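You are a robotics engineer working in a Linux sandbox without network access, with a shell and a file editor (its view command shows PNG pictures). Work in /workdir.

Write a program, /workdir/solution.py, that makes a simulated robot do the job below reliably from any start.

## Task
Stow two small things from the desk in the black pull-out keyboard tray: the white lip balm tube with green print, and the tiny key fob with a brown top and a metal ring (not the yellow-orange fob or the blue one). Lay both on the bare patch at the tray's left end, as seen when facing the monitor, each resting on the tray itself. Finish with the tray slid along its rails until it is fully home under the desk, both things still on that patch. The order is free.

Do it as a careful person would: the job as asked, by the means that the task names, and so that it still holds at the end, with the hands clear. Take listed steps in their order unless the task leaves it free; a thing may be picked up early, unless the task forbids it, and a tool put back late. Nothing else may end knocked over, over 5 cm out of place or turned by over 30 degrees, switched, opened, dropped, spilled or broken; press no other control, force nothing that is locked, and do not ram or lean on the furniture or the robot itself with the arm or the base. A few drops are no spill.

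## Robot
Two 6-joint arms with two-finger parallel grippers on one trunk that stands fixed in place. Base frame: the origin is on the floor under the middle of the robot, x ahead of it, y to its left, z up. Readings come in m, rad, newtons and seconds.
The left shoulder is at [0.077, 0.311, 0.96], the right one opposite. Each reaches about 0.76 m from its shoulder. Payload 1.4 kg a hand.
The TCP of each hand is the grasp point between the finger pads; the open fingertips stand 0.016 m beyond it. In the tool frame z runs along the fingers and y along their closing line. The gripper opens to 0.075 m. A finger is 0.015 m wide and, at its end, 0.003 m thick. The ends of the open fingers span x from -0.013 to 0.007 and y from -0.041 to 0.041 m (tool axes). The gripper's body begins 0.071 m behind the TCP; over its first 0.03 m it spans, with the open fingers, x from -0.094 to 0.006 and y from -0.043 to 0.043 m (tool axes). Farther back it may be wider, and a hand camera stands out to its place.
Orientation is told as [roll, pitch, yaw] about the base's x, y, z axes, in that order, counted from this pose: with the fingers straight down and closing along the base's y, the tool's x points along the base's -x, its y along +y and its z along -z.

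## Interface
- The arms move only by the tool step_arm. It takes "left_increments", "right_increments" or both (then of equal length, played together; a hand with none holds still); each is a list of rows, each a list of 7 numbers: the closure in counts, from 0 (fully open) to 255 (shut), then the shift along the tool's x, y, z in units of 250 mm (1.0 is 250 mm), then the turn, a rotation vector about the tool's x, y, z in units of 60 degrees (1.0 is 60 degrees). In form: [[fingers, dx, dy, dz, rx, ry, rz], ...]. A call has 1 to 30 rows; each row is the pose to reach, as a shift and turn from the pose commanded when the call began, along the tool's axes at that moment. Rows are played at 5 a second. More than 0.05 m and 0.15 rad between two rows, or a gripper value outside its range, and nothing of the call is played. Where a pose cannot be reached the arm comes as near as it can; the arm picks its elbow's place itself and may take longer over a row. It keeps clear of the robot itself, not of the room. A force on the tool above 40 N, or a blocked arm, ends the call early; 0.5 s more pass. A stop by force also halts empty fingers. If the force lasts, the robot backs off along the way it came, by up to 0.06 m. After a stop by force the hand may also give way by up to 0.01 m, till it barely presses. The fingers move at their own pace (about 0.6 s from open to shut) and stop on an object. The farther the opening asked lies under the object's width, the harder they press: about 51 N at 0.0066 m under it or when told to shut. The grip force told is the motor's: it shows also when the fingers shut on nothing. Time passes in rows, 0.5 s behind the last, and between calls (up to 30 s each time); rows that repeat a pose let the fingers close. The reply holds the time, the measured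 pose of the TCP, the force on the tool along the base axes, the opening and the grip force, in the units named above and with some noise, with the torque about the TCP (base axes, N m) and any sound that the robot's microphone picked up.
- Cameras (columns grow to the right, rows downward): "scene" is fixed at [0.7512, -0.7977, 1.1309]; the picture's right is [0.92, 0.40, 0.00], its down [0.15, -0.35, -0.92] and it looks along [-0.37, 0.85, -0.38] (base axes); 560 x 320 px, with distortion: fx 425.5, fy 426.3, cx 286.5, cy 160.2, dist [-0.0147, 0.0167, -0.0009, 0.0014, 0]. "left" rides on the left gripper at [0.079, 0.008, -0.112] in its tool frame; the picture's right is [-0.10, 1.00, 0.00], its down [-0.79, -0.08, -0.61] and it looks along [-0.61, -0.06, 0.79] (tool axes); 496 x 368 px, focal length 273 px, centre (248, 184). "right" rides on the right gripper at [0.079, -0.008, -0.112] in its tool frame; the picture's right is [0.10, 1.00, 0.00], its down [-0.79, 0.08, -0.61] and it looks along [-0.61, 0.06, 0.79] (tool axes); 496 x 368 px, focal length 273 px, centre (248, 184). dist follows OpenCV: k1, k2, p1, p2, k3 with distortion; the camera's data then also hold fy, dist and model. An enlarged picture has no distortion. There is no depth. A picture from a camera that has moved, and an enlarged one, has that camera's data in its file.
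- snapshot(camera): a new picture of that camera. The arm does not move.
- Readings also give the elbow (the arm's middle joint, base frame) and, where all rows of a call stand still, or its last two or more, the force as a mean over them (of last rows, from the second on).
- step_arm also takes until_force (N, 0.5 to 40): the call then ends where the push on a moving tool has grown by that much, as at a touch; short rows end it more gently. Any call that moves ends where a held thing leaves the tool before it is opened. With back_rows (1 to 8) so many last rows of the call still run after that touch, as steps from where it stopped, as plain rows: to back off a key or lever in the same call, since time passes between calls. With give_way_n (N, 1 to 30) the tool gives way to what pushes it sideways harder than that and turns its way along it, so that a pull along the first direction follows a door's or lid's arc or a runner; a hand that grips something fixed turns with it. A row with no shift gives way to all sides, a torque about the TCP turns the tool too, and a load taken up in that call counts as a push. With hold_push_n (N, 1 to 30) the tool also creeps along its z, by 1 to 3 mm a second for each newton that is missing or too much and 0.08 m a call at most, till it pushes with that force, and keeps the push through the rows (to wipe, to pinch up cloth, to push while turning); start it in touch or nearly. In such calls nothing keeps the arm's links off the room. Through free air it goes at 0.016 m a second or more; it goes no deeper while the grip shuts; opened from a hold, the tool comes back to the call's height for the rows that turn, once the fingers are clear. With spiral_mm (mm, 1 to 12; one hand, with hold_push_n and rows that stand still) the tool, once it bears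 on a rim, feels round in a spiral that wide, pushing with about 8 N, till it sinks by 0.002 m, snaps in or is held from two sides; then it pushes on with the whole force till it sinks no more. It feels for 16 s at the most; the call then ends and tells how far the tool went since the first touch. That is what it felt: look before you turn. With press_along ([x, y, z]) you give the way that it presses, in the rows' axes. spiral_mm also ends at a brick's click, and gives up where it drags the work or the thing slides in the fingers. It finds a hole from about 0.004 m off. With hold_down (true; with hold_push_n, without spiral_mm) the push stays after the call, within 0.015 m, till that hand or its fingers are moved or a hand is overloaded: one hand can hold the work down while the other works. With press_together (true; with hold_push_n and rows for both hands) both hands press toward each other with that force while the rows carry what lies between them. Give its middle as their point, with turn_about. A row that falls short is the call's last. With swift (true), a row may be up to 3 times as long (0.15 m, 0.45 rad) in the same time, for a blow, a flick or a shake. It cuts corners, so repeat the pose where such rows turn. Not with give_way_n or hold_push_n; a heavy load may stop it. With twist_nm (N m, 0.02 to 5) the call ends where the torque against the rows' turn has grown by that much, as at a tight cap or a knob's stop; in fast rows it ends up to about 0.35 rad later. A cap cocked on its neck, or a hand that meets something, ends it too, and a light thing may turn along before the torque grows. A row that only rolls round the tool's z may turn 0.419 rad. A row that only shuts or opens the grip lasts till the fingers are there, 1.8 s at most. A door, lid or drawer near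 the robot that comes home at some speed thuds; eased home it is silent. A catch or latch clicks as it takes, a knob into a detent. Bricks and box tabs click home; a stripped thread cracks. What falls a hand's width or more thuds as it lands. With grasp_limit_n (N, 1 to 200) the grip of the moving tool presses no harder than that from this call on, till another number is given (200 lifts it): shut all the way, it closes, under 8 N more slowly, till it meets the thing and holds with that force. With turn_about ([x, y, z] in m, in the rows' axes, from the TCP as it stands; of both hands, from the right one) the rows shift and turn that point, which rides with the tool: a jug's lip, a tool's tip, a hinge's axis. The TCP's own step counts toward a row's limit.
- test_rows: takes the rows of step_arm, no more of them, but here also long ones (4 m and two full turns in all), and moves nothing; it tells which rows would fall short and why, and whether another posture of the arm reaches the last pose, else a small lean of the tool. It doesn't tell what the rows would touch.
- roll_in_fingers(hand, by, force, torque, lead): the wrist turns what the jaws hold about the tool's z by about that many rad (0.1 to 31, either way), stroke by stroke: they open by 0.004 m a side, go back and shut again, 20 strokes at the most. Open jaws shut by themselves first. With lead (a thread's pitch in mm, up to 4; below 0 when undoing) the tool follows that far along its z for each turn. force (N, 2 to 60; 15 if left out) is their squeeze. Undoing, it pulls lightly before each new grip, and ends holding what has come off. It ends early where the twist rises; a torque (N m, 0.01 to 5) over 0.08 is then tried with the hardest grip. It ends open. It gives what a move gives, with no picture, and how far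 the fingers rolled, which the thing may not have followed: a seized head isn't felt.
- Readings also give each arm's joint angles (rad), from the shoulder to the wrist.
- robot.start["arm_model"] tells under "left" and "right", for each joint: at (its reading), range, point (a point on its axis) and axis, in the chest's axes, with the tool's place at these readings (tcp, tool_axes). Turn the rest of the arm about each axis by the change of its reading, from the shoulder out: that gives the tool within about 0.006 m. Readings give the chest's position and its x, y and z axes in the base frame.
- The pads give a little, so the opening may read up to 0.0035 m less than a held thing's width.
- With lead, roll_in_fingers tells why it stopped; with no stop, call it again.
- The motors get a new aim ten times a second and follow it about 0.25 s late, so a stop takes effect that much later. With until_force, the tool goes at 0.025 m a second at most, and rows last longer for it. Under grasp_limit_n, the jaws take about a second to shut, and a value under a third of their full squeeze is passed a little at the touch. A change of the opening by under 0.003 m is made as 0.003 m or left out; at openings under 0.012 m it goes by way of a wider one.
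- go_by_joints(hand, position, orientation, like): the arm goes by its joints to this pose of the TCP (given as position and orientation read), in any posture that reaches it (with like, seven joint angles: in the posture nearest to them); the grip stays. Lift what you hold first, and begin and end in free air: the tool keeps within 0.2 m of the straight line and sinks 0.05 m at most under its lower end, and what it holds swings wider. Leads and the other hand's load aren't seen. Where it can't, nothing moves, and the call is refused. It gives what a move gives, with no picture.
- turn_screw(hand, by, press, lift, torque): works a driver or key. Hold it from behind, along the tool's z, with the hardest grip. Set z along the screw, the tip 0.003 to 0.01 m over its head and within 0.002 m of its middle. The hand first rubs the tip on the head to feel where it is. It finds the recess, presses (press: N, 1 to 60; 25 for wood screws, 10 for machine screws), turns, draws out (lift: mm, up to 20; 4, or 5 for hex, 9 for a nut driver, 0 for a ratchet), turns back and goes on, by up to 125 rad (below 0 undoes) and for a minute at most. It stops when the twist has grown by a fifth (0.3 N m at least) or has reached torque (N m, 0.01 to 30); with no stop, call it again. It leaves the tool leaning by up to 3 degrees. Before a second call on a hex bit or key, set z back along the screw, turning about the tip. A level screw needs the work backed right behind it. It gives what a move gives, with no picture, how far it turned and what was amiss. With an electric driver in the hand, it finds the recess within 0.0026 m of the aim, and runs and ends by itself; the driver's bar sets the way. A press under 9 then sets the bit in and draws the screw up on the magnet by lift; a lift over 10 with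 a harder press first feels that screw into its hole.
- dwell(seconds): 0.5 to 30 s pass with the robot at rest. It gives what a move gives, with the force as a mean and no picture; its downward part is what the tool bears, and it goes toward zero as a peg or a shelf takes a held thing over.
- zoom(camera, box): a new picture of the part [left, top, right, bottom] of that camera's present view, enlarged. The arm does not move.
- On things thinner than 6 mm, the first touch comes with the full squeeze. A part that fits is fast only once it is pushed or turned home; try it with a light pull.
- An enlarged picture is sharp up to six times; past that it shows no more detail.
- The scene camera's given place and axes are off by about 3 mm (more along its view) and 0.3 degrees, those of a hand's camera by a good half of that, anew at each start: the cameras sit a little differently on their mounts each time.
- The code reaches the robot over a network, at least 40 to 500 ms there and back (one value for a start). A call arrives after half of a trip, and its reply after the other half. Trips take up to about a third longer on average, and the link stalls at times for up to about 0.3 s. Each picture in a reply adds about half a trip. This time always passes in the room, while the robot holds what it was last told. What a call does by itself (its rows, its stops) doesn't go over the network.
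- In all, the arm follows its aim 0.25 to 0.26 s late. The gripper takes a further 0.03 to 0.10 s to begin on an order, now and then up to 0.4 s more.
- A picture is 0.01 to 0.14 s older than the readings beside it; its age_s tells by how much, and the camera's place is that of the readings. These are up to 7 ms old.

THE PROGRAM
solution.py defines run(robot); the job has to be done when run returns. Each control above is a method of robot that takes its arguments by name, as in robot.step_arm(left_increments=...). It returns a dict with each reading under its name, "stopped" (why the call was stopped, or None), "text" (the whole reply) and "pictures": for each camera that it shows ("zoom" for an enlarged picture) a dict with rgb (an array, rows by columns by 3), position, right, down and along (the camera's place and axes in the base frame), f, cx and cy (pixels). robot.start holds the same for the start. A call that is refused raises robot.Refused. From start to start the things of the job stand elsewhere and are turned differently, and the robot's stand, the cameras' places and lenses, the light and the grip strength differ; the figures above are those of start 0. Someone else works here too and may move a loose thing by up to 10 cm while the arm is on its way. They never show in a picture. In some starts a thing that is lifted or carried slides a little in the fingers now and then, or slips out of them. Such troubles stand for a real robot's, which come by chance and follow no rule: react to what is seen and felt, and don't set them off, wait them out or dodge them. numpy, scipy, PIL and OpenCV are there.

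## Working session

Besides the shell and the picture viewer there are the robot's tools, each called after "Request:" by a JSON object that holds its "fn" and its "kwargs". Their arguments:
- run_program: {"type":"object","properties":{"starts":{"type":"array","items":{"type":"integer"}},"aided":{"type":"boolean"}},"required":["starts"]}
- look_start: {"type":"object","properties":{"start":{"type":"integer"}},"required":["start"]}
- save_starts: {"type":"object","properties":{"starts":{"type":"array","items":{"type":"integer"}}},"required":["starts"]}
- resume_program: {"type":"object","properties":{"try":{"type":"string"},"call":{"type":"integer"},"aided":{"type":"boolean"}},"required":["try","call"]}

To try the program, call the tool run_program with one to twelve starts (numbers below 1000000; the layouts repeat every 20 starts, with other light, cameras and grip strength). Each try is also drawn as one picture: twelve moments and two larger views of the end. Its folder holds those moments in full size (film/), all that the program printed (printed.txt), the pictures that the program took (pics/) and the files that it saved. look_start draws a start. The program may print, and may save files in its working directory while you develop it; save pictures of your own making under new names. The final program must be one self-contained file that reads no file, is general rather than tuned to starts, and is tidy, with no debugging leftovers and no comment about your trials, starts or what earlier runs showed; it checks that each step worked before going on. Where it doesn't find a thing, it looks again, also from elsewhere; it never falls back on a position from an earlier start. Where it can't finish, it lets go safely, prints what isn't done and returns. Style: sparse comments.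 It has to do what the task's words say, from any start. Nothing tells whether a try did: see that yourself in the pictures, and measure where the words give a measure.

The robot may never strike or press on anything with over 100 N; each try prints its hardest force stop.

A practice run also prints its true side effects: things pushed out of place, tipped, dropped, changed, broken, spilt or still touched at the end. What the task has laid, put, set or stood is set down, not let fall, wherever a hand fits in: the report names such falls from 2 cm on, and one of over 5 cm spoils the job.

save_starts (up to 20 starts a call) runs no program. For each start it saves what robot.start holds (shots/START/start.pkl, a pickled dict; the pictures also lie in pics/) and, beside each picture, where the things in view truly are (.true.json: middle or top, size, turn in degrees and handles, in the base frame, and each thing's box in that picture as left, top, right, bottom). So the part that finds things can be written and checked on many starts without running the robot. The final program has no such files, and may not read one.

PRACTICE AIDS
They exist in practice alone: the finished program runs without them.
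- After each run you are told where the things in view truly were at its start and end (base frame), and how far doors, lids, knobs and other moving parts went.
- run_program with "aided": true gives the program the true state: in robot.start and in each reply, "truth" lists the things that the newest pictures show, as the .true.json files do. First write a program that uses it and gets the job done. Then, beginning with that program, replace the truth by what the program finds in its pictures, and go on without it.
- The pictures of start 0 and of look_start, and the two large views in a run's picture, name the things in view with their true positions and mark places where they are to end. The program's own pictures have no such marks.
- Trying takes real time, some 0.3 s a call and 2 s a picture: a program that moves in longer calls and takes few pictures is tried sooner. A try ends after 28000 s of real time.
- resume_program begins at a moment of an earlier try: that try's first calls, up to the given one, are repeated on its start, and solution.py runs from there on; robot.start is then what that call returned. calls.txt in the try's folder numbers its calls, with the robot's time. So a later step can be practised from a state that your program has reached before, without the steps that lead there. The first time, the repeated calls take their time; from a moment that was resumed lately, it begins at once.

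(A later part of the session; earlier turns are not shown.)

```bash
cd /workdir; cat dev/p2_things.py dev/p3_arm.py
```

```text
# ---------------------------------------------------------------- finding the things

def ramp(value, zero, one):
    return np.clip((value - zero) / (one - zero), 0, 1).astype(np.float32)


def block(half, z0, z1):
    return np.array([(x, y, z) for x in (-half, half) for y in (-half, half) for z in (z0, z1)])


def circle(radius, count=16):
    angles = np.linspace(0, 2 * np.pi, count, endpoint=False)
    return radius * np.cos(angles), radius * np.sin(angles)


@dataclass
class Sighting:
    x: float
    y: float
    angle: float
    level: float
    score: float
    sureness: float = 1.0

    @property
    def xy(self):
        return np.array([self.x, self.y])

    @property
    def middle(self):
        return np.array([self.x, self.y, self.level + PINCH_HEIGHT])

    @property
    def in_tray(self):
        return self.level < HALFWAY

    def place(self, points):
        return points @ spin(self.angle).T + [self.x, self.y, self.level]


class Crop:
    """The picture round a point, at a fixed scale, for fitting outlines."""
    CELL, SIZE = 0.0006, 240

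    def __init__(self, view, point):
        self.view = view
        self.scale = ((point - view.position) @ view.axes[:, 2]) / (view.focal[0] * self.CELL)
        self.offset = self.SIZE / 2 - self.scale * view.pixels(point)
        warp = np.column_stack([self.scale * np.eye(2), self.offset])
        smooth = cv2.GaussianBlur(view.rgb, (0, 0), max(0.5, 0.5 / self.scale))
        self.rgb = cv2.warpAffine(smooth, warp, (self.SIZE, self.SIZE))

    def pixels(self, points):
        return self.view.pixels(points) * self.scale + self.offset

    def outline(self, parts, seen):
        mask = np.zeros((self.SIZE, self.SIZE), np.uint8)
        for part in parts:
            hull = cv2.convexHull(np.round(self.pixels(seen.place(part)) * 16).astype(np.int32))
            cv2.fillConvexPoly(mask, hull, 255, cv2.LINE_AA, 4)
        return mask.astype(np.float32) / 255

    def fit(self, measure, parts, guesses):
        """The pose whose outline covers the measure best, scored by its contrast with the rim."""
        level, gain = guesses[0].level, measure - 0.5
        unit = np.array([0.002, 0.002, 0.12])

        def cost(pose):
            return -float((self.outline(parts, Sighting(*pose * unit, level, 0.0)) * gain).sum())

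        starts = sorted((np.array([g.x, g.y, g.angle]) / unit for g in guesses), key=cost)[:3]
        best = min((minimize(cost, s, method="Nelder-Mead",
                             options={"initial_simplex": s + np.eye(4, 3), "xatol": 0.05, "fatol": 0.5})
                    for s in starts), key=lambda result: result.fun)
        seen = Sighting(*best.x * unit, level, 0.0)
        inside = self.outline(parts, seen)
        seen.score = (inside * measure).sum() / (inside.sum() + 1) - self.around(measure, parts, seen, 17)
        return seen

    def around(self, measure, parts, seen, size):
        """The mean of a measure in a rim round the outline."""
        inside = self.outline(parts, seen)
        rim = cv2.dilate(inside, np.ones((size, size))) - cv2.dilate(inside, np.ones((5, 5)))
        return (rim * measure).sum() / (rim.sum() + 1)


class Thing:
    def find(self, view, level, area):
        """The best sighting on a surface at this height, within (x0, x1, y0, y1), or None."""
        wood = woodness(view.rgb) > 0.7
        on_desk = level > HALFWAY
        tint = np.median(view.rgb[wood, 2] / (view.rgb[wood, 0] + 1)) if on_desk and wood.any() else 0.8
        marks = self.mark(cv2.GaussianBlur(view.rgb, (0, 0), 0.7), tint) > 0.5
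        _, _, stats, centres = cv2.connectedComponentsWithStats(marks.astype(np.uint8))
        seeds = []
        for count, centre in zip(stats[1:, cv2.CC_STAT_AREA], centres[1:]):
            point = view.on_level(centre, level + 0.008)
            size = count * (((point - view.position) @ view.axes[:, 2]) / view.focal[0]) ** 2
            inside = area[0] < point[0] < area[1] and area[2] < point[1] < area[3]
            near = np.linalg.norm((point - view.position)[:2]) < (0.32 if on_desk else 0.45)
            if inside and near and self.MARK[0] < size < self.MARK[1]:
                seeds.append((size, point))
        seeds.sort(key=lambda seed: -seed[0])
        found = [self.examine(Crop(view, point), point, level, tint) for _, point in seeds[:8]]
        best = max(found, key=lambda seen: seen.score, default=None)
        return best if best and best.score > self.LEAST_SCORE else None


class Fob(Thing):
    """A brown cube with a button on top; its x points to the ring, from which a cord runs to -y."""
    name = "key fob"
    MARK, LEAST_SCORE = (0.8e-4, 8e-4), 0.55
    PARTS = [block(0.0067, 0.0005, 0.0105), block(0.0036, 0.0105, 0.0165)]
    TAIL = np.array([(0.0115 + x, y, 0.002) for x, y in zip(*circle(0.0045, 8))]
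                    + [(0.016 + 0.006 * s, -0.003 - 0.026 * s, 0.001) for s in np.linspace(0, 1, 12)])
    FOOT = np.vstack([block(0.008, 0.0, 0.0)[::2], TAIL[::2], [(0.026, -0.03, 0.0)]])
    PITCH, SLACK, SLEWS = 22, 0.0035, [-30, -15, 0, 15, 30]
    SPOTS = np.column_stack(combinations([0.018, 0.012, 0.0, -0.016], [-0.042, -0.052, -0.03, -0.015, 0.0, 0.02, 0.035]))

    @staticmethod
    def mark(rgb, tint):
        red, green, blue = np.moveaxis(rgb, -1, 0) + 1
        orange = ramp(blue / red / min(tint, 0.8), 0.68, 0.48)
        return orange * ramp(green / red, 0.86, 0.78) * ramp(green / red, 0.26, 0.34) * ramp(red, 12, 22)

    @staticmethod
    def awkwardness(axes):
        tilt = np.degrees(np.arccos(np.clip(axes[:, 2, 2], -1, 1)))
        return 0.2 * tilt + 0.0011 * tilt ** 3

    def examine(self, crop, point, level, tint):
        guesses = [Sighting(*point[:2], angle, level, 0.0) for angle in np.radians(np.arange(0, 90, 15))]
        seen = crop.fit(self.mark(crop.rgb, tint), self.PARTS, guesses)
        red, green, blue = np.moveaxis(crop.rgb, -1, 0) + 1
        floor = (green < 0.72 * red) & (blue < 0.62 * red) & (red > 12)
        seen.score -= crop.around(floor, self.PARTS, seen, 41)
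        shade = np.log(red + 20)
        thin = cv2.morphologyEx(shade, cv2.MORPH_TOPHAT if seen.in_tray else cv2.MORPH_BLACKHAT, np.ones((7, 7)))
        body = cv2.dilate(crop.outline(self.PARTS, seen), np.ones((7, 7)))
        thin = cv2.dilate(np.minimum(thin, 0.3) * (1 - body), np.ones((9, 9)))

        def tail(angle):
            at = crop.pixels(Sighting(seen.x, seen.y, angle, level, 0.0).place(self.TAIL))
            column, row = np.clip(np.round(at).astype(int), 0, crop.SIZE - 1).T
            return thin[row, column].mean()

        angles = seen.angle + np.arange(4) * np.pi / 2
        tails = np.array([tail(angle) for angle in angles])
        sight = crop.view.position - point
        steep = ramp(sight[2] / np.linalg.norm(sight), 0.3, 0.5)
        seen.angle, seen.sureness = angles[tails.argmax()], steep * np.diff(np.sort(tails))[-1]
        return seen


class Balm(Thing):
    """A white tube; its x points to the end with the green band."""
    name = "lip balm"
    MARK, LEAST_SCORE = (1.2e-5, 4e-4), 0.62
    BAND = 0.023
    PARTS = [np.array([(x, y, 0.008 + z) for x in (-0.033, 0.033) for y, z in zip(*circle(0.008))])]
    FOOT = np.array([(x, y, 0.0) for x in np.linspace(-0.033, 0.033, 7) for y in (-0.008, 0.008)])
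    PITCH, SLACK, SLEWS = 12, 0.007, [-15, 0, 15]
    SPOTS = np.column_stack(combinations([-0.026, -0.02, -0.008, 0.02], [-0.033, -0.04, -0.02]))

    @staticmethod
    def mark(rgb, tint):
        red, green, blue = np.moveaxis(rgb, -1, 0) + 8
        return ramp((green - red) / (green + red), 0.07, 0.15) * ramp(green / blue, 0.88, 0.96) * ramp(green, 45, 65)

    @staticmethod
    def awkwardness(axes):
        """It should lie level, and along the rails so that it doesn't roll when the tray slides."""
        across, _, slope = np.degrees(np.arcsin(np.clip(np.abs(axes[:, :, 0]), 0, 1))).T
        return 1.5 * slope + 0.3 * across

    def examine(self, crop, point, level, tint):
        guesses = [Sighting(*(point - self.BAND * spin(angle)[:, 0])[:2], angle, level, 0.0)
                   for angle in np.radians(np.arange(0, 360, 8))]
        red, green, blue = np.moveaxis(crop.rgb, -1, 0) + 1
        if guesses[0].in_tray:
            dark = np.median(red[red > 2])
            white = ramp(red, dark + 0.25 * (np.percentile(red, 98) - dark), dark + 0.55 * (np.percentile(red, 98) - dark))
        else:
            lit = ramp(green / np.percentile(green, 90), 0.25, 0.33)
            cool = (blue - red) / (blue + red)
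            close = (np.hypot(*np.indices(cool.shape) - crop.SIZE / 2) < 38) & (lit > 0.5) & (self.mark(crop.rgb, tint) < 0.1)
            wood, tube = np.percentile(cool[close], [25, 85]) if close.any() else (0.0, 1.0)
            white = lit * ramp((cool - wood) / max(tube - wood, 0.06), 0.4, 0.75)
        return crop.fit(np.maximum(white, self.mark(crop.rgb, tint)), self.PARTS, guesses)


# ---------------------------------------------------------------- reach and clearance

# Boxes to keep clear of: (x0, x1, y0, y1, z0, z1).
DESK = np.array([
    (DESK_LEFT, 1.0, DESK_FRONT, 0.8, DESK_TOP - 0.026, DESK_TOP),
    (CLAMP_X - 0.025, CLAMP_X + 0.025, DESK_FRONT - 0.006, 0.145, 0.61, DESK_TOP + 0.005),
    (BOARD_LEFT, 0.7, 0.095, 0.2, DESK_TOP, 0.75),
    (BOARD_LEFT, 0.7, 0.2, 0.5, DESK_TOP, 0.81),
])
TRAY = np.array([
    (TRAY_LEFT, 0.62, TRAY_FRONT, 0.21, TRAY_TOP - 0.02, TRAY_TOP),
    (TRAY_LEFT, 0.62, TRAY_FRONT, -0.092, TRAY_TOP, 0.575),
    (KEYBOARD_LEFT, 0.43, -0.08, 0.06, TRAY_TOP, 0.606),
])
CLUTTER = np.array([
    (-0.145, 0.0, 0.275, 0.365, DESK_TOP, 0.724),  # remote control
    (-0.44, -0.305, 0.34, 0.545, DESK_TOP, 0.745),  # microphone, with a margin: foot, pole, boom
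    (-0.42, -0.33, 0.37, 0.485, DESK_TOP, 1.0),
    (-0.425, -0.34, 0.26, 0.7, 0.975, 1.035),
    (-0.215, -0.06, 0.475, 0.7, DESK_TOP, 0.97),  # speaker
])
# The robot's own plate, column and shoulders, in the base frame.
TRUNK = np.array([(-0.2, 0.16, -0.5, 0.5, 0.79, 0.86), (-0.1, 0.08, -0.08, 0.08, 0.0, 1.4),
                  (0.0, 0.13, 0.25, 0.37, 0.86, 1.03), (0.0, 0.13, -0.37, -0.25, 0.86, 1.03)])
# Balls (x, y, z, radius) round the hand without its fingertips, in the tool's frame.
HAND = np.array(
    [(x, y, z, 0.012) for x in (-0.082, -0.044, -0.005) for y in (-0.04, 0.0, 0.04) for z in (-0.067, -0.092)]
    + [(-0.044, 0.0, z, 0.036) for z in (-0.125, -0.165)]
    + [(0.079, 0.0, -0.112, 0.02), (0.035, 0.0, -0.12, 0.01)]
    + [(x, y, z, 0.006) for x, z in ((0.0, -0.025), (-0.03, -0.025), (-0.05, -0.045)) for y in (-0.03, 0.03)])
FINGERTIPS = np.array([(0.0, y, 0.004, 0.012) for y in (-0.02, 0.02)])
# Poses are those of this point between the pads, in the tool's frame. It rests this high when the tips touch.
PINCH = np.array([-0.001, 0.0, 0.010])
PINCH_HEIGHT = 0.008
OPEN, AJAR, PARTED, SHUT = 0.075, 0.042, 0.032, 0.0
# The readings get poor with the elbow straighter than this (rad).
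LEAST_BEND = 0.7


def box_distance(points, boxes):
    beyond = np.maximum(boxes[:, 0::2] - points[..., None, :], points[..., None, :] - boxes[:, 1::2])
    return (np.linalg.norm(np.maximum(beyond, 0), axis=-1) + np.minimum(beyond.max(-1), 0)).min(-1)


def drawn(pose, up, back=0.0):
    """The pose raised, and drawn back along the fingers."""
    position, rot = pose
    return position + up * UP - back * rot[..., 2], rot


def between(a, b, shares):
    """Poses at these shares of the straight way from a to b."""
    share = shares[:, None]
    return a[0] + share * (b[0] - a[0]), turn(share * rotvec(b[1] @ a[1].T)) @ a[1]


class Chain:
    """An arm's kinematics, for many poses at once, in the base frame."""

    def __init__(self, start, side):
        model = start["arm_model"][side]
        chest, axes = np.array(start["chest position"]), np.array(start["chest axes"])
        self.at = np.array(model["at"])
        self.low, self.high = np.array(model["range"]).T
        self.points = chest + np.array(model["point"]) @ axes
        self.axes = np.array(model["axis"]) @ axes
        self.tcp = chest + np.array(model["tcp"]) @ axes
        self.tool = (np.array(model["tool_axes"]) @ axes).T

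    def forward(self, joints):
        """TCP, tool axes, and each joint's point and axis."""
        rot, shift = np.tile(np.eye(3), (len(joints), 1, 1)), np.zeros((len(joints), 3))
        points, axes = [], []
        for point, axis, change in zip(self.points, self.axes, (joints - self.at).T):
            points.append(rot @ point + shift)
            axes.append(rot @ axis)
            rot = rot @ turn(change[:, None] * axis)
            shift = points[-1] - rot @ point
        return rot @ self.tcp + shift, rot @ self.tool, np.stack(points, 1), np.stack(axes, 1)

    def solve(self, positions, rotations):
        """Joint points, the elbow's bend, and whether each pose is reached away from the limits."""
        spare = np.minimum(0.06, (self.high - self.low) / 2)
        low, high = self.low + spare, self.high - spare
        low[3] = LEAST_BEND
        joints = np.tile([self.at[0], 1.0, 0.0, 1.5, 0.0, np.pi / 2, 0.0], (len(positions), 1))
        for _ in range(25):
            tcp, rot, points, axes = self.forward(joints)
            error = np.hstack([positions - tcp, 0.2 * rotvec(rotations @ rot.transpose(0, 2, 1))])
            jacobian = np.concatenate([np.cross(axes, tcp[:, None] - points), 0.2 * axes], -1)
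            step = np.linalg.solve(jacobian @ jacobian.transpose(0, 2, 1) + 1e-4 * np.eye(7), jacobian @ error[..., None])
            joints = np.clip(joints + np.clip(step[..., 0], -0.4, 0.4), low, high)
        return points, joints[:, 3], np.linalg.norm(error, axis=1) < 0.001


class Arm:
    """One arm. A pose is (position of the pinch point, tool axes) in the desk's frame."""

    def __init__(self, robot, side):
        self.robot, self.side = robot, side
        self.frame, self.room = BASE, np.vstack([DESK, TRAY, CLUTTER])
        self.chain = Chain(robot.start, side)
        self.reply = robot.start
        self.command = self.measured()
        self.opening = OPEN
        tcp, rot = self.command
        self.camera = View(robot.start["pictures"][side], Frame(tcp + rot @ PINCH, rot))

    def read(self, name):
        return self.reply[f"{self.side}_{name}"]

    def measured(self):
        return np.array(self.read("position")), Rotation.from_euler("xyz", self.read("orientation")).as_matrix() @ FINGERS_DOWN

    def from_base(self, tcp, rot):
        return self.frame.point(tcp + rot @ PINCH), self.frame.axes.T @ rot

    def to_base(self, position, rot):
        rot = self.frame.axes @ rot
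        return position @ self.frame.axes.T + self.frame.origin - rot @ PINCH, rot

    @property
    def pose(self):
        return self.from_base(*self.measured())

    @property
    def aim(self):
        return self.from_base(*self.command)

    @property
    def force(self):
        return np.array(self.read("force")) @ self.frame.axes

    @property
    def width(self):
        return self.read("gripper_width")

    def clearance(self, positions, rotations, tips=False, stretch=False, room=None):
        """Distance of arm and hand from the room for each pose, or of the elbow from its limit; -1 out of reach."""
        tcp, rot = self.to_base(positions, rotations)
        joints, bend, reached = self.chain.solve(tcp, rot)
        hand = np.vstack([HAND, FINGERTIPS]) if tips else HAND
        forearm = [joints[:, 3] + share * (joints[:, 4] - joints[:, 3]) for share in np.linspace(0, 1, 6)]
        balls = np.concatenate([tcp[:, None] + hand[:, :3] @ rot.transpose(0, 2, 1), np.stack(forearm + [joints[:, 5]], 1)], 1)
        radii = np.append(hand[:, 3], np.full(7, 0.042))
        room = self.room if room is None else room
        distance = (np.minimum(box_distance(self.frame.point(balls), room), box_distance(balls, TRUNK)) - radii).min(1)
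        if stretch:
            distance = np.minimum(distance, 0.13 * (bend - LEAST_BEND))
        return np.where(reached, distance, -1.0)

    def choose(self, positions, rotations, cost, retreats=()):
        """The cheapest pose that is clear, also when drawn (up, back) from there. Lack of room adds to the cost."""
        def total(batch, room):
            return np.where(room > 0.006, cost[batch] + np.interp(room, [0.0, 0.018, 0.03], [66, 12, 0]), np.inf)

        positions = np.broadcast_to(positions, (len(cost), 3))
        order = np.argsort(cost)
        best, pose = np.inf, None
        for first in range(0, len(order), 400):
            batch = order[first:first + 400]
            if cost[batch[0]] >= best:
                break
            room = self.clearance(positions[batch], rotations[batch], stretch=True)
            for retreat in retreats:
                free = total(batch, room) < best
                if free.any():
                    away = drawn((positions[batch[free]], rotations[batch[free]]), *retreat)
                    room[free] = np.minimum(room[free], self.clearance(*away, tips=True))
            totals = total(batch, room)
            if totals.min() < best:
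                best, index = totals.min(), batch[totals.argmin()]
                pose = positions[index], rotations[index]
        return pose

    def near(self, position, rot):
        """A clear pose at this position, turned as little as may be from these axes."""
        twists = np.radians(np.column_stack(combinations(np.arange(-28, 29, 4), np.arange(-28, 29, 4), np.arange(-40, 41, 10))))
        return self.choose(np.array(position), turn(twists) @ rot, np.linalg.norm(twists * [50, 50, 20], axis=1))

    def play(self, positions, rotations, openings=None, **options):
        """Command these poses, five a second. False if the robot stopped early or fell short."""
        tcp, rot = self.to_base(positions, rotations)
        openings = np.full(len(tcp), self.opening) if openings is None else openings
        for first in range(0, len(tcp), 30):
            part = slice(first, first + 30)
            origin, axes = self.command
            trailing = origin - self.measured()[0]
            rows = np.column_stack([255 * (1 - openings[part] / OPEN), (tcp[part] - origin) @ axes / 0.25,
                                    rotvec(axes.T @ rot[part]) / (np.pi / 3)])
            self.reply = self.robot.step_arm(**{f"{self.side}_increments": rows.tolist()}, **options)
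            if self.reply["stopped"] or "out of reach" in self.reply["text"]:
                position, axes = self.measured()
                self.command = position if self.reply["stopped"] else position + trailing, axes
                return False
            self.command = tcp[part][-1], rot[part][-1]
        return True

    def move(self, goal, speed=0.12):
        """Take the command to the goal along a straight line, easing in and out."""
        start = self.aim
        seconds = max(np.linalg.norm(goal[0] - start[0]) / speed, np.linalg.norm(rotvec(goal[1] @ start[1].T)) / 0.45)
        count = int(np.ceil(seconds * 7.5 + 0.01))
        share = np.arange(1, count + 1) / count
        return self.play(*between(start, goal, share * share * (3 - 2 * share)))

    def shift(self, offset, speed=0.08):
        position, rot = self.aim
        return self.move((position + offset, rot), speed)

    def settle(self, goal, tolerance=0.002):
        """The joints are soft: command past the goal till the readings agree with it."""
        for _ in range(6):
            (position, rot), (aimed, aimed_rot) = self.pose, self.aim
            error, twist = goal[0] - position, goal[1] @ rot.T
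            if np.abs(error).max() < tolerance and np.linalg.norm(rotvec(twist)) < 0.03:
                break
            if np.linalg.norm(aimed - position) > 0.03 or not self.move((aimed + error, twist @ aimed_rot), 0.06):
                return False
        return True

    def route(self, goal, area):
        """Waypoints of a clear way to the goal: straight, or by one or two poses in the area."""
        start = self.aim
        ends = self.clearance(np.array([start[0], goal[0]]), np.array([start[1], goal[1]]), tips=True)
        if ends[1] < 0.004:
            return None
        wanted = 0.03 if ends[0] < -0.5 else min(0.03, ends.min() - 0.003)

        def room(a, b):
            pairs = [between(p, q, np.linspace(0.07, 0.93, 13)) for p, q in zip(a, b)]
            return self.clearance(*map(np.concatenate, zip(*pairs)), tips=True).reshape(len(pairs), -1).min(1)

        def length(a, b):
            return np.linalg.norm(a[0] - b[0]) + 0.1 * np.linalg.norm(rotvec(a[1] @ b[1].T))

        direct = room([start], [goal])[0]
        if direct >= wanted:
            return [goal]
        random = np.random.default_rng(0)
        places = random.uniform(area[0::2], area[1::2], (1500, 3))
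        outward = places - self.frame.point(self.chain.points[0])
        headings = np.degrees(np.arctan2(outward[:, 1], outward[:, 0])) + random.uniform(-100, 100, len(places))
        rotations = tool(headings, random.uniform(-5, 50, len(places)), random.uniform(-20, 20, len(places)))
        free = np.flatnonzero(self.clearance(places, rotations, tips=True) >= wanted)
        vias = sorted(((places[i], rotations[i]) for i in free), key=lambda via: length(start, via) + length(via, goal))[:200]
        ways = [(direct, [goal])]
        if vias:
            out, home = room([start] * len(vias), vias), room(vias, [goal] * len(vias))
            ways += [(min(a, b), [via, goal]) for a, b, via in zip(out, home, vias)]
            if max(way[0] for way in ways) < wanted:
                best_out, best_home = (np.argsort(-np.minimum(side, wanted), kind="stable")[:12] for side in (out, home))
                first, second = combinations(best_out, best_home)
                link = room([vias[i] for i in first], [vias[i] for i in second])
                ways += [(min(out[i], c, home[j]), [vias[i], vias[j], goal]) for i, j, c in zip(first, second, link)]
        best, way = max(ways, key=lambda way: min(way[0], wanted))
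        return way if best >= min(wanted, 0.008) else None

    def travel(self, goal, area=(-0.6, 0.1, -0.3, 0.3, 0.76, 1.12), speed=0.15):
        """Go by a clear way. Where the arm gets in its own way, swing out from the shoulder and try again."""
        for _ in range(3):
            way = self.route(goal, area)
            if way is None:
                return False
            if all(self.move(pose, speed) for pose in way):
                return True
            position, rot = self.aim
            outward = (position - self.frame.point(self.chain.points[0])) * [1, 1, 0]
            wider = not self.reply["stopped"] and self.near(position + 0.05 * outward / np.linalg.norm(outward), rot)
            if not (wider and self.move(wider)):
                return False
        return False

    def set_opening(self, opening, rows=2, **options):
        """A tilted hand rises as it opens, so that its lower finger keeps its height."""
        position, rot = self.aim
        openings = np.append(np.linspace(min(self.width, OPEN), opening, rows)[1:], opening)
        rises = np.maximum(openings - self.width, 0) * abs(rot[2, 1]) * 0.7
        self.opening = opening
        return self.play(position + np.outer(rises, UP), np.tile(rot, (rows, 1, 1)), openings, **options)

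    def lift(self, height):
        position, rot = self.aim
        return self.move((np.append(position[:2], self.pose[0][2] + height + 0.008), rot), 0.08)

    def touch_down(self, lowest, load=()):
        """Go down in small steps till the tool stops following. Returns the height felt by tips or load, or None."""
        heights, pushes = [self.pose[0][2]], [self.force[2]]
        while heights[-1] > lowest and len(heights) < 40:
            if not self.shift(-0.003 * UP):
                return None
            heights.append(self.pose[0][2])
            pushes.append(self.force[2])
            stalled = len(heights) > 3 and heights[-4] - heights[-1] < 0.0025
            if stalled and pushes[-1] > 3.5 and self.aim[0][2] < heights[-1] - 0.009:
                self.shift((heights[-1] + 0.001 - self.aim[0][2]) * UP)
                position, rot = self.pose
                tips = [(x, y * self.width / 2, 0.006) for x in (-0.004, 0.007) for y in (-1, 1)]
                return position[2] + (np.array([*tips, *load]) @ rot[2]).min()
        return None

    def look(self, at=None):
        """A picture from the hand's camera; enlarged round a point if one is given."""
        if at is None:
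            return View(self.robot.snapshot(camera=self.side)["pictures"][self.side], self.frame)
        position, rot = self.pose
        size = np.array(self.camera.rgb.shape[1::-1])
        corner = np.clip(self.camera.pixels((at - position) @ rot) - size / 4, 0, size / 2)
        box = [int(value) for value in (*corner, *(corner + size / 2))]
        return View(self.robot.zoom(camera=self.side, box=box)["pictures"]["zoom"], self.frame)
```

```bash
cd /workdir; cat dev/p4_job.py dev/wrap.py
```

```text
# ---------------------------------------------------------------- the job

DESK_AREA = (DESK_LEFT - 0.05, 0.07, DESK_FRONT - 0.035, 0.48)
TRAY_AREA = (TRAY_LEFT - 0.03, 0.2, TRAY_FRONT - 0.03, 0.16)
DESK_LOOKOUTS = [(-0.2, 0.04, 0.85), (-0.3, 0.1, 0.85), (-0.1, 0.13, 0.85), (-0.22, 0.2, 0.83), (-0.33, 0.02, 0.83)]
TRAY_LOOKOUTS = [(-0.03, -0.11, 0.635), (-0.04, -0.13, 0.68), (0.0, -0.06, 0.68)]
LOW_OVER_DESK = (DESK_LEFT + 0.04, -0.02, DESK_FRONT + 0.03, 0.3, DESK_TOP + 0.06, DESK_TOP + 0.09)
LOW_OVER_TRAY = (-0.03, 0.03, -0.07, 0.03, TRAY_TOP + 0.05, TRAY_TOP + 0.09)
BEFORE_TRAY = (-0.05, 0.3, -0.35, -0.05, 0.7, 1.0)
WATCH, REST = (-0.13, -0.03, 0.8), (-0.27, 0.02, 0.88)
HIGH_HOVER, LOW_HOVER = (0.04, 0.05), (0.032, 0.012)
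CARRY_HEIGHT = DESK_TOP + 0.053
GRIP_FORCE = 20


def gaps(points, others):
    """Least distance, seen from above, from each set of points to the others."""
    return np.linalg.norm(points[..., None, :2] - others[:, :2], axis=-1).min((-1, -2))


def finger_marks(positions, rotations, opening):
    tips = np.array([(x, side * (opening / 2 + 0.004), 0.0) for x in (-0.008, 0.006) for side in (-1, 1)])
    return positions[..., None, :] + tips @ rotations.transpose(0, 2, 1)


def patch_margin(points):
    return (PATCH - np.abs(points[..., :2])).min((-1, -2))


def bearing(axes):
    return np.arctan2(axes[..., 1, 0], axes[..., 0, 0])


class Job:
    def __init__(self, robot):
        self.robot = robot
        self.left, self.right = Arm(robot, "left"), Arm(robot, "right")
        self.things = [Balm(), Fob()]
        self.seen = {}
        self.lost = {}  # where a thing was last known to be
        self.laid = []  # the things that were set down in the tray, in order
        self.failures = {thing: 0 for thing in self.things}
        self.tray_level = TRAY_TOP + 0.005
        self.holding = False
        self.home, self.doubt = TRAY_FRONT + TRAY_TRAVEL - 0.005, 0.035  # where the pushing fingers should end
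        self.drags = [0.0]  # the forces at which the tray has slid
        self.tray_home = False

    def do(self):
        self.locate_desk()
        self.locate_tray()
        for chances_left in (2, 1, 0):
            while self.unstowed():
                self.stow(min(self.unstowed(), key=self.failures.get))
            self.withdraw_left(WATCH, tool(0, 24))
            pose, height = self.approach_tray()
            if self.undisturbed() or not chances_left:
                self.withdraw_left(REST, tool(20, 15))
                return self.close_tray(pose, height)
            self.withdraw_right()
            for thing in self.things:
                self.forget(thing)
            for thing in self.things:
                self.search(thing)

    def unstowed(self):
        def stowed(thing):
            seen = self.seen.get(thing)
            if not (seen and seen.in_tray):
                return False
            foot = seen.place(thing.FOOT)
            if self.failures[thing] >= 3:
                return patch_margin(foot.mean(0, keepdims=True)) > 0
            if thing not in self.laid:
                return False
            crowded = thing is self.laid[-1] and gaps(foot, self.neighbour(thing, True)) < 0.003
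            return patch_margin(foot) > -0.006 and not crowded  # about what a sighting may be off by

        return [thing for thing in self.things if not stowed(thing)]

    def neighbour(self, thing, in_tray):
        """The other thing's footprint, if it lies on this surface."""
        other = next(t for t in self.things if t is not thing)
        seen = self.seen.get(other)
        return seen.place(other.FOOT) if seen and seen.in_tray == in_tray else np.full((1, 3), 9.0)

    # ------------------------------------------------------------ looking

    def locate_desk(self):
        frame = find_desk(self.robot.start["pictures"]["scene"])
        for camera in ("scene", "right", "left"):
            if frame is None:
                (self.left if camera == "left" else self.right).shift(0.05 * UP)
                frame = find_desk(self.robot.snapshot(camera=camera)["pictures"][camera])
        if frame is None:
            raise Trouble("the desk wasn't found")
        self.left.frame = self.right.frame = frame
        self.withdraw_right()

    def withdraw_left(self, place, rot):
        pose = self.left.near(place, rot)
        if not (pose and self.left.travel(pose)):
            raise Trouble("the left hand couldn't make room")

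    def withdraw_right(self):
        arm = self.right
        if arm.pose[0][2] < DESK_TOP:
            arm.shift(0.08 * UP - 0.02 * AHEAD)
        if not arm.travel(arm.from_base(np.array([0.25, -0.4, 0.98]), FINGERS_DOWN)):
            raise Trouble("the right hand couldn't make room")

    def look_from(self, place, heading, pitch):
        pose = self.left.near(place, tool(heading, pitch))
        return self.left.look() if pose and self.left.travel(pose) else None

    def locate_tray(self):
        """The left arm reads wrongly at the end of its reach: tie its frame to the tray as its own camera sees it."""
        arm, total = self.left, np.zeros(2)
        for place in [TRAY_LOOKOUTS[i] for i in (0, 0, 1, 0, 1)]:
            view = self.look_from(place, 90, 5)
            shift = view and find_tray(view)
            if shift is not None:
                total += shift
                arm.frame = arm.frame.shifted(*shift)
                arm.room = np.vstack([DESK, TRAY, CLUTTER - np.repeat([*total, 0.0], 2)])
                if np.linalg.norm(shift) < 0.02:
                    return
        raise Trouble("the tray wasn't found")

    def spot(self, thing, view):
        found = [thing.find(view, DESK_TOP, DESK_AREA), thing.find(view, self.tray_level, TRAY_AREA)] if view else []
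        seen = max(filter(None, found), key=lambda seen: seen.score, default=None)
        return seen and self.note(thing, seen)

    def note(self, thing, seen):
        """Keep a sighting. Where it hardly shows which way the fob points, an earlier one may tell."""
        old = self.seen.get(thing)
        if old and old.sureness > seen.sureness < 0.08 and np.linalg.norm(old.xy - seen.xy) < 0.04:
            seen.angle, seen.sureness = old.angle + wrap(seen.angle - old.angle, np.pi / 2), old.sureness
        self.seen[thing] = seen
        return seen

    def forget(self, thing):
        if thing in self.seen:
            self.lost[thing] = self.seen.pop(thing).middle

    def glance(self, thing):
        return self.spot(thing, self.left.look(self.seen[thing].middle)) or self.spot(thing, self.left.look())

    def search(self, thing):
        lookouts = [(place, 70, 15) for place in DESK_LOOKOUTS] + [(place, 90, 5) for place in TRAY_LOOKOUTS]
        if thing in self.lost:
            lookouts.sort(key=lambda lookout: np.linalg.norm(lookout[0] - self.lost[thing] - [-0.02, -0.08, 0.12]))
        for lookout in lookouts + [(place, heading - 50, pitch) for place, heading, pitch in lookouts]:
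            if thing in self.seen:
                break
            view = self.look_from(*lookout)
            for other in self.things:
                if other not in self.seen:
                    self.spot(other, view)
        if thing not in self.seen:
            raise Trouble(f"the {thing.name} wasn't found")
        return self.seen[thing]

    def check(self, thing):
        """Look where a thing that was just set down lies, and its neighbour."""
        view = self.left.look(self.seen[thing].middle)
        for other in self.laid[:-1]:
            self.spot(other, view)
        if not self.spot(thing, view):
            self.forget(thing)
            self.search(thing)

    def undisturbed(self):
        """Whether the things, seen from aside, still lie to each other as they did from close by."""
        view = self.left.look(np.array([0.0, -0.01, TRAY_TOP]))
        found = [thing.find(view, TRAY_TOP, TRAY_AREA) for thing in self.things]
        if not all(found):
            return False
        first, second = (now.xy - self.seen[thing].xy for thing, now in zip(self.things, found))
        return np.linalg.norm(first - second) < 0.013

    # ------------------------------------------------------------ picking up

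    def plan_grasp(self, thing, seen):
        flips, slews, pitches, rolls = combinations([0, 180], thing.SLEWS, np.arange(-8, 45, 4), np.arange(-20, 21, 5))
        headings = np.degrees(seen.angle) + flips + slews
        rotations = tool(headings, pitches, rolls)
        crowding = np.maximum(0.008 - gaps(finger_marks(seen.middle, rotations, AJAR), self.neighbour(thing, seen.in_tray)), 0)
        turning = np.linalg.norm(rotvec(rotations @ self.left.pose[1].T), axis=1)
        grazing = 0.1 * np.maximum(pitches - 24, 0) ** 2  # a low camera judges distance badly
        cost = (0.5 * np.abs(pitches - thing.PITCH) + grazing + 0.8 * np.abs(rolls) + 0.05 * rolls ** 2
                + 0.7 * np.abs(slews) + 3 * turning + 3 * np.abs(wrap(np.radians(headings - 55))) + 1000 * crowding)
        return self.left.choose(seen.middle, rotations, cost, [LOW_HOVER, (0.05, 0.0)])

    def hover(self, thing, seen):
        """Bring the fingers just over the thing, looking anew at each stage. Returns where it lies."""
        stage = HIGH_HOVER
        for _ in range(7):
            grasp = self.plan_grasp(thing, seen)
            pose = grasp and (drawn(grasp, *stage) if stage is LOW_HOVER else self.left.near(*drawn(grasp, *stage)))
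            if not pose or not self.left.travel(pose):
                return None
            before, seen = seen, self.glance(thing)
            if not seen:
                return None
            moved = np.linalg.norm(seen.xy - before.xy)
            if stage is LOW_HOVER and moved < 0.02 and abs(wrap(seen.angle - before.angle, np.pi)) < 0.3:
                return seen
            stage = LOW_HOVER if moved < 0.05 else HIGH_HOVER
        return None

    def straddle(self, thing, seen):
        """Set the fingertips down on either side of the thing. Returns where it lies."""
        arm = self.left
        grasp = self.plan_grasp(thing, seen)
        if not grasp or not arm.move(drawn(grasp, 0.032)):
            return None
        position, rot = drawn(grasp, 0.022)
        for slack in thing.SLACK + np.array([0.0, 0.0005, 0.002, 0.004]):
            level = arm.settle((position, rot)) and arm.touch_down(seen.level - 0.012)
            if not level:
                return None
            pinch = arm.pose[0]
            found = thing.find(arm.look(pinch), level, pinch[[0, 0, 1, 1]] + [-0.06, 0.06, -0.06, 0.06])
            if not found:  # too dark under the hand, or gone: the grip will tell
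                return seen
            seen = self.note(thing, found)
            along, across, _ = np.abs((seen.middle - pinch) @ spin(bearing(rot)))
            if along < slack and across < 0.006:
                return seen
            if across > 0.015:
                return None
            position = np.append(seen.xy, pinch[2] + 0.011)
            arm.lift(0.025)
        return None

    def grips(self):
        return 0.009 < self.left.width < 0.023

    def pick(self, thing):
        """Returns the thing's axes and footprint as held, in the tool's frame, or None."""
        arm = self.left
        if arm.opening != AJAR:
            arm.set_opening(AJAR)
        seen = self.hover(thing, self.search(thing))
        seen = seen and self.straddle(thing, seen)
        if not seen:
            return None
        pinch, rot = arm.pose
        axes = spin(seen.angle + wrap(bearing(rot) - seen.angle, np.pi / 2))  # the jaws turn it square
        self.laid = [other for other in self.laid if other is not thing]
        arm.set_opening(SHUT, grasp_limit_n=GRIP_FORCE)
        self.holding = self.grips()
        foot = thing.FOOT + [(seen.middle - pinch) @ axes[:, 0], 0.0, -PINCH_HEIGHT]
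        return (rot.T @ axes, foot @ axes.T @ rot) if self.holding else None

    # ------------------------------------------------------------ setting down

    def plan_place(self, thing, held_axes, held_foot):
        headings, pitches, rolls, spots = combinations(
            np.arange(-30, 121, 10), np.arange(0, 49, 4), np.arange(-12, 29, 4), np.arange(len(thing.SPOTS)))
        rotations = tool(headings, pitches, rolls)
        foot = held_foot @ rotations.transpose(0, 2, 1)
        dip = -PINCH_HEIGHT - foot[..., 2].min(1)  # what hangs lower than the fingertips would touch first
        middles = (foot.min(1) + foot.max(1))[:, :2] / 2
        positions = np.column_stack([thing.SPOTS[spots] - middles, np.full(len(foot), TRAY_TOP + PINCH_HEIGHT)])
        foot = foot + positions[:, None]
        there = self.neighbour(thing, True)
        to_come = [Sighting(*t.SPOTS[0], np.pi / 2, TRAY_TOP, 0.0).place(t.FOOT) for t in self.unstowed() if t is not thing]
        gap = np.minimum(gaps(foot, np.vstack([there] + to_come)), gaps(finger_marks(positions, rotations, PARTED), there) + 0.002)
        margin = patch_margin(foot)
        depth = np.maximum(positions[:, 1] + 0.035, 0)  # near the desk's edge it would be hard to get at again
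        cost = (thing.awkwardness(rotations @ held_axes) + 0.4 * np.abs(rolls) + 400 * depth + 1000 * np.maximum(dip, 0)
                + 900 * np.maximum(0.019 - gap, 0) + 600 * np.maximum(0.02 - margin, 0)
                + 4000 * np.maximum(0.012 - np.minimum(gap, margin), 0))
        return self.left.choose(positions, rotations, cost, [(up, 0.0) for up in (0.05, 0.08, 0.11, 0.17)])

    def carry(self, place):
        """Stay low over the desk, and never over the floor beside the tray."""
        arm = self.left
        position, rot = arm.pose
        if position[2] > HALFWAY:
            if not (arm.lift(CARRY_HEIGHT - position[2]) and self.grips()):
                return False
            edge = arm.near((-0.015, DESK_FRONT + 0.03, CARRY_HEIGHT + 0.012), place[1])
            if not (edge and arm.travel(edge, LOW_OVER_DESK) and arm.move((np.append(place[0][:2], CARRY_HEIGHT), place[1]))):
                return False
        elif not (arm.lift(0.04) and self.grips() and arm.travel(drawn(place, 0.06), LOW_OVER_TRAY)):
            return False
        return arm.move(drawn(place, 0.045)) and arm.settle(drawn(place, 0.034), 0.003) and self.grips()

    def let_go(self):
        """Set down what is held, part the fingers slowly and lift them straight up."""
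        arm = self.left
        position, rot = arm.pose
        if self.holding and self.grips():
            level = DESK_TOP if position[1] > DESK_FRONT and position[2] > HALFWAY else TRAY_TOP
            arm.move((np.append(position[:2], min(position[2], level + 0.04)), rot), 0.06)
            arm.touch_down(level - 0.012)
        self.holding = False
        if arm.opening < PARTED:
            arm.set_opening(PARTED, rows=6)
        arm.lift(0.045)

    def stow(self, thing):
        if self.failures[thing] >= 7:
            raise Trouble(f"too many tries at the {thing.name}")
        held = self.pick(thing)
        place = held and self.plan_place(thing, *held)
        level = place and self.carry(place) and self.left.touch_down(TRAY_TOP - 0.012, held[1])
        if level and self.grips():
            self.holding = False
            self.let_go()
            self.seen[thing] = Sighting(*place[0][:2], bearing(place[1] @ held[0]), level, 0.0, 0.08)
            self.tray_level = level
            self.laid.append(thing)
            self.check(thing)
        else:
            self.forget(thing)
            if held:
                self.lost[thing] = self.left.pose[0]
            self.let_go()
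            self.search(thing)
        self.failures[thing] += thing in self.unstowed()

    # ------------------------------------------------------------ the tray

    def plan_push(self):
        """The pose of the shut fingers for each y and z on the way; they level out to pass under the desk."""
        def pose(x, first, last, y, z):
            share = np.clip((y - TRAY_FRONT) / (TRAY_TRAVEL - 0.02), 0, 1)
            return np.stack(np.broadcast_arrays(x, y, z), -1), tool(90, first + share * (last - first))

        options = combinations(np.arange(0.02, 0.21, 0.02), np.arange(40, 65, 4), np.arange(69, 88, 3))
        fixed = np.vstack([DESK, CLUTTER])
        for spare in (0.02, 0.0, -0.015):
            ys = np.linspace(TRAY_FRONT - 0.05, TRAY_FRONT + TRAY_TRAVEL + spare, 8)
            room = np.min([self.right.clearance(*pose(*options, y, TRAY_TOP), stretch=True, room=fixed) for y in ys], 0)
            best = np.argmax(np.minimum(room, 0.035) - 0.02 * np.abs(options[0] - 0.08) + 1e-4 * options[1])
            if room[best] > 0.008:
                return lambda y, z: pose(*(values[best] for values in options), y, z)
        raise Trouble("the tray is out of reach")

    def feel_tray(self):
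        """The height at which to push the tray's thin front edge, felt from above beside the keyboard."""
        arm = self.right
        spot = arm.near((0.025, TRAY_FRONT + 0.02, TRAY_TOP + 0.045), tool(90, 45))
        if not (spot and arm.travel(drawn(spot, 0.06), BEFORE_TRAY) and arm.move(spot) and arm.settle(spot, 0.003)):
            raise Trouble("the right hand didn't get to the tray")
        level = arm.touch_down(TRAY_TOP - 0.012) or TRAY_TOP
        arm.lift(0.02)
        return level - 0.005

    def push(self, pose, height):
        """Push on till the tray stands at its stop. False if the fingers slide off its edge, or it sticks."""
        arm, step, still, touching = self.right, 0.006, 0, False
        for _ in range(100):
            aimed, before = arm.aim[0], arm.pose[0]
            # The soft arm gives way downward under the push: aim higher by a share of its lag.
            rise = np.interp(aimed[1] - before[1], [0.0, 0.025, 0.125], [0.0, 0.017, 0.045]) + height - before[2]
            went = arm.move((np.array([aimed[0], aimed[1] + step, height + rise]), pose(before[1] + step, height)[1]), 1.3 * step)
            _, y, z = arm.pose[0]
            lag, force = arm.aim[0][1] - y, -arm.force[1]
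            if went and abs(z - height) > 0.012 or lag > 0.11 or y > self.home + 0.05:
                return False
            if not touching and lag > 0.0075:
                touching, height = True, z - 0.003  # bearing down a little, the fingers push lengthwise, like a strut
            if self.doubt > 0.015 and lag > 0.009 and y < TRAY_FRONT + 0.03:
                self.home, self.doubt = y + TRAY_TRAVEL + 0.005, 0.015
            still = 0 if y - before[1] > 0.4 * step else still + 1
            under_way = not still and y > self.home - TRAY_TRAVEL + 0.012
            if under_way and force > np.median(self.drags[-7:]) - 5:
                self.drags.append(force)
            strain = np.linalg.norm(arm.force)
            at_stop = still and (force > np.median(self.drags[-7:]) + max(8.5 - 1.5 * still, 4) or strain > 30)
            short = self.home - self.doubt - y
            if not went or strain > 37 or at_stop and short < 0:
                return short < 0
            step = 0.02 if under_way and short > 0.025 else 0.006 if short > 0.008 else 0.003
        return False

    def approach_tray(self):
        """Set the right hand's shut fingers before the tray's edge. Returns their way and their height."""
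        arm = self.right
        arm.set_opening(SHUT, grasp_limit_n=GRIP_FORCE)
        height, pose = self.feel_tray(), self.plan_push()
        ready = pose(TRAY_FRONT - 0.035, height)
        if not (arm.move(drawn(ready, 0.04)) and arm.move(ready, 0.06) and arm.settle(ready)):
            raise Trouble("the right hand didn't get before the tray")
        return pose, height

    def close_tray(self, pose, height):
        arm = self.right
        for _ in range(5):
            self.tray_home = self.push(pose, height)
            _, y, z = arm.pose[0]
            height += 0.004 * np.sign(height - z) * (abs(height - z) > 0.008)
            ready = pose(y - 0.045, height)
            arm.move(pose(y - 0.045, z), 0.06)
            if self.tray_home or not (arm.move(ready, 0.06) and arm.settle(ready)):
                break
        arm.move(pose(min(y - 0.065, TRAY_FRONT + 0.07), height))
        if not self.tray_home:
            raise Trouble("the tray didn't slide all the way")


def run(robot):
    job = Job(robot)
    try:
        job.do()
        print("Done: the key fob and the lip balm lie on the patch, and the tray is home.")
    except (Trouble, robot.Refused) as trouble:
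        undone = [f"the {thing.name} isn't stowed" for thing in job.unstowed()] + ["the tray isn't home"]
        print(f"Not done ({trouble}): {', '.join(undone)}.")
        if job.holding:
            job.let_go()


# ---- development logging
import pickle, time, traceback
np.set_printoptions(precision=4, suppress=True, linewidth=200)
_LOG = []
_S = {}
def _truth(name):
    t = _S.get("truth") or []
    if isinstance(t, dict): t = t.get("things", [])
    f = _S["job"].left.frame
    out = None
    for x in t:
        if x["name"] == name and "centre" in x:
            out = [f.point(x["centre"]), x.get("yaw"), x.get("tilt"), x.get("now")]
    return out
def _t():
    fb, f, b, c = (_truth(n) for n in ("brown key fob's button", "brown key fob", "lip balm", "lip balm cap"))
    s = ""
    if f: s += f" |fob {fb[0] if fb else f[0]} yaw {(f[1]-45+180)%360-180:.0f} tilt {f[2]}" + (f" btn {fb[3]}" if fb and abs(fb[3])>0.0005 else "")
    if b and c: s += f" |balm {b[0]*0.74+c[0]*0.26} yaw {np.degrees(np.arctan2(*(b[0]-c[0])[1::-1])):.0f} tilt {b[2]}"
    return s
def _ang(rot):
    h, p, r = Rotation.from_matrix(rot @ FINGERS_DOWN).as_euler("ZYX", degrees=True)
    return f"({h:.0f},{-p:.0f},{-r:.0f})"
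def _fmt(v):
    if isinstance(v, Sighting): return f"S({v.x:.4f} {v.y:.4f} {np.degrees(wrap(v.angle)):.0f} lv{v.level:.4f} sc{v.score:.2f} su{v.sureness:.2f})"
    if isinstance(v, tuple) and len(v) == 2 and getattr(v[1], "shape", 0) == (3, 3): return f"{v[0]}{_ang(v[1])}"
    if isinstance(v, Thing): return v.name
    if isinstance(v, View): return "view"
    if isinstance(v, np.ndarray) and v.ndim > 1: return "arr"
    return str(v)[:80]
_DROPS = True
def _drop_now(s, name, kw):
    job = _S["job"]
    if not _DROPS: return None
    if "plan" not in _S:
        rng = np.random.default_rng(int(abs(s.start["left_position"][0]) * 1e4))
        _S["plan"] = [(int(rng.integers(2, 6)), rng.uniform(0.3, 1.0)) for _ in range(2)]; _S["k"] = 0; _S["done"] = set()
    if not job.holding: _S["k"] = 0; return None
    _S["k"] += 1
    which = len(job.laid)
    if which < 2 and which not in _S["done"] and _S["k"] + 1 == _S["plan"][which][0] and "left_increments" in kw:
        _S["done"].add(which); return _S["plan"][which][1]
class _Proxy:
    def __init__(s, robot):
        s.r, s.start, s.Refused, s.n = robot, robot.start, robot.Refused, 0
        _S["truth"] = robot.start.get("truth"); _LOG.append(("start", {}, robot.start, None))
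    def __getattr__(s, name):
        def call(**kw):
            drop = _drop_now(s, name, kw)
            if drop:
                rows = [list(x) for x in kw["left_increments"]]
                rows = rows[:max(1, int(len(rows) * drop))]
                rows = rows[:28] + [[165] + rows[:28][-1][1:]] * 2
                s.r.step_arm(left_increments=rows)
                r = dict(s.r.step_arm(left_increments=[[255, 0, 0, 0, 0, 0, 0]] * 2)); r["stopped"] = "dev drop"
                print("   !! dev drop at", _S["job"].left.frame.point(r["left_position"]))
            else:
                r = getattr(s.r, name)(**kw)
            s.n += 1; _S["n"] = s.n
            if r.get("truth"): _S["truth"] = r["truth"]
            _S["clock"] = r.get("clock", _S.get("clock"))
            f = _S["job"].left.frame
            _LOG.append((name, kw, r, (f.origin, f.axes)))
            extra = [l for l in r["text"].split("\n") if l.startswith(("heard", "stopped")) or "short" in l or "reach" in l]
            if extra: print("   !!", s.n, extra)
            return r
        return call
def _spy(cls, name, state=False, truth=False):
    f = getattr(cls, name)
    def g(self, *a, **k):
        t = time.process_time(); r = f(self, *a, **k); t = time.process_time() - t
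        arm = self if isinstance(self, Arm) else None
        st = f" @{_fmt(arm.pose)} d{np.round((arm.aim[0]-arm.pose[0])*1000)} F{np.round(arm.force)} w{arm.width}" if state else ""
        print(f"[{_S.get('n',0)} t{_S.get('clock',0)}] {name}({', '.join(_fmt(x) for x in a[:2] if not isinstance(x, np.ndarray) or x.size<4)}) -> {_fmt(r)}{st}{_t() if truth else ''}" + (f" cpu{t:.1f}" if t > 1 else ""))
        return r
    setattr(cls, name, g)
for _n in ("travel", "settle", "touch_down", "set_opening"): _spy(Arm, _n, True, _n in ("touch_down", "set_opening"))
for _n in ("spot", "check", "straddle", "let_go", "undisturbed"): _spy(Job, _n, truth=True)
for _n in ("plan_place", "carry", "locate_tray", "hover", "feel_tray", "push", "search", "pick", "withdraw_right"): _spy(Job, _n)
_find_tray = find_tray
def find_tray(view):
    r = _find_tray(view)
    print("find_tray", r, match(view, greyness(view.rgb), CORNER_PATTERN, TRAY_TOP, (TRAY_LEFT, TRAY_FRONT), np.radians(np.arange(-8, 9)), 0.06, 0.001))
    return r
_find = Thing.find
def _f(self, view, level, area):
    r = _find(self, view, level, area)
    if level == TRAY_TOP: print("   aside", self.name, _fmt(r))
    return r
Thing.find = _f
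_init = Job.__init__
def _i(self, robot): _S["job"] = self; _init(self, robot)
Job.__init__ = _i
_move = Arm.move
def _m(self, *a, **k):
    r = _move(self, *a, **k)
    if self.side == "right" and self.pose[0][2] < 0.62:
        t = _truth("keyboard tray")
        print(f"  push [{_S['n']}] @{_fmt(self.pose)} d{np.round((self.aim[0]-self.pose[0])*1000)} F{np.round(self.force)} tray {t[3] if t else None}")
    return r
Arm.move = _m
_run = run
def run(robot):
    try:
        import contextlib, io
        buf = io.StringIO()
        try:
            with contextlib.redirect_stdout(buf):
                _run(_Proxy(robot))
        finally:
            open("trace.txt", "w").write(buf.getvalue())
            print("\n".join([l.split(" |")[0][:110] for l in buf.getvalue().split("\n") if l.startswith(("   !!", "Done", "Not done")) or "-> False" in l or ("-> None" in l and not any(k in l for k in ("let_go", "locate_", "check(", "spot(", "withdraw")))][-8:])[-700:])
        for x in (robot.start.get("truth") or []):
            if "top" in x and x["name"] == "keyboard tray": print("true origin in final frame", _S["job"].left.frame.point(x["top"]))
    except Exception:
        traceback.print_exc(); print(traceback.format_exc())
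    finally:
        pickle.dump(_LOG, open("log.pkl", "wb"))
```

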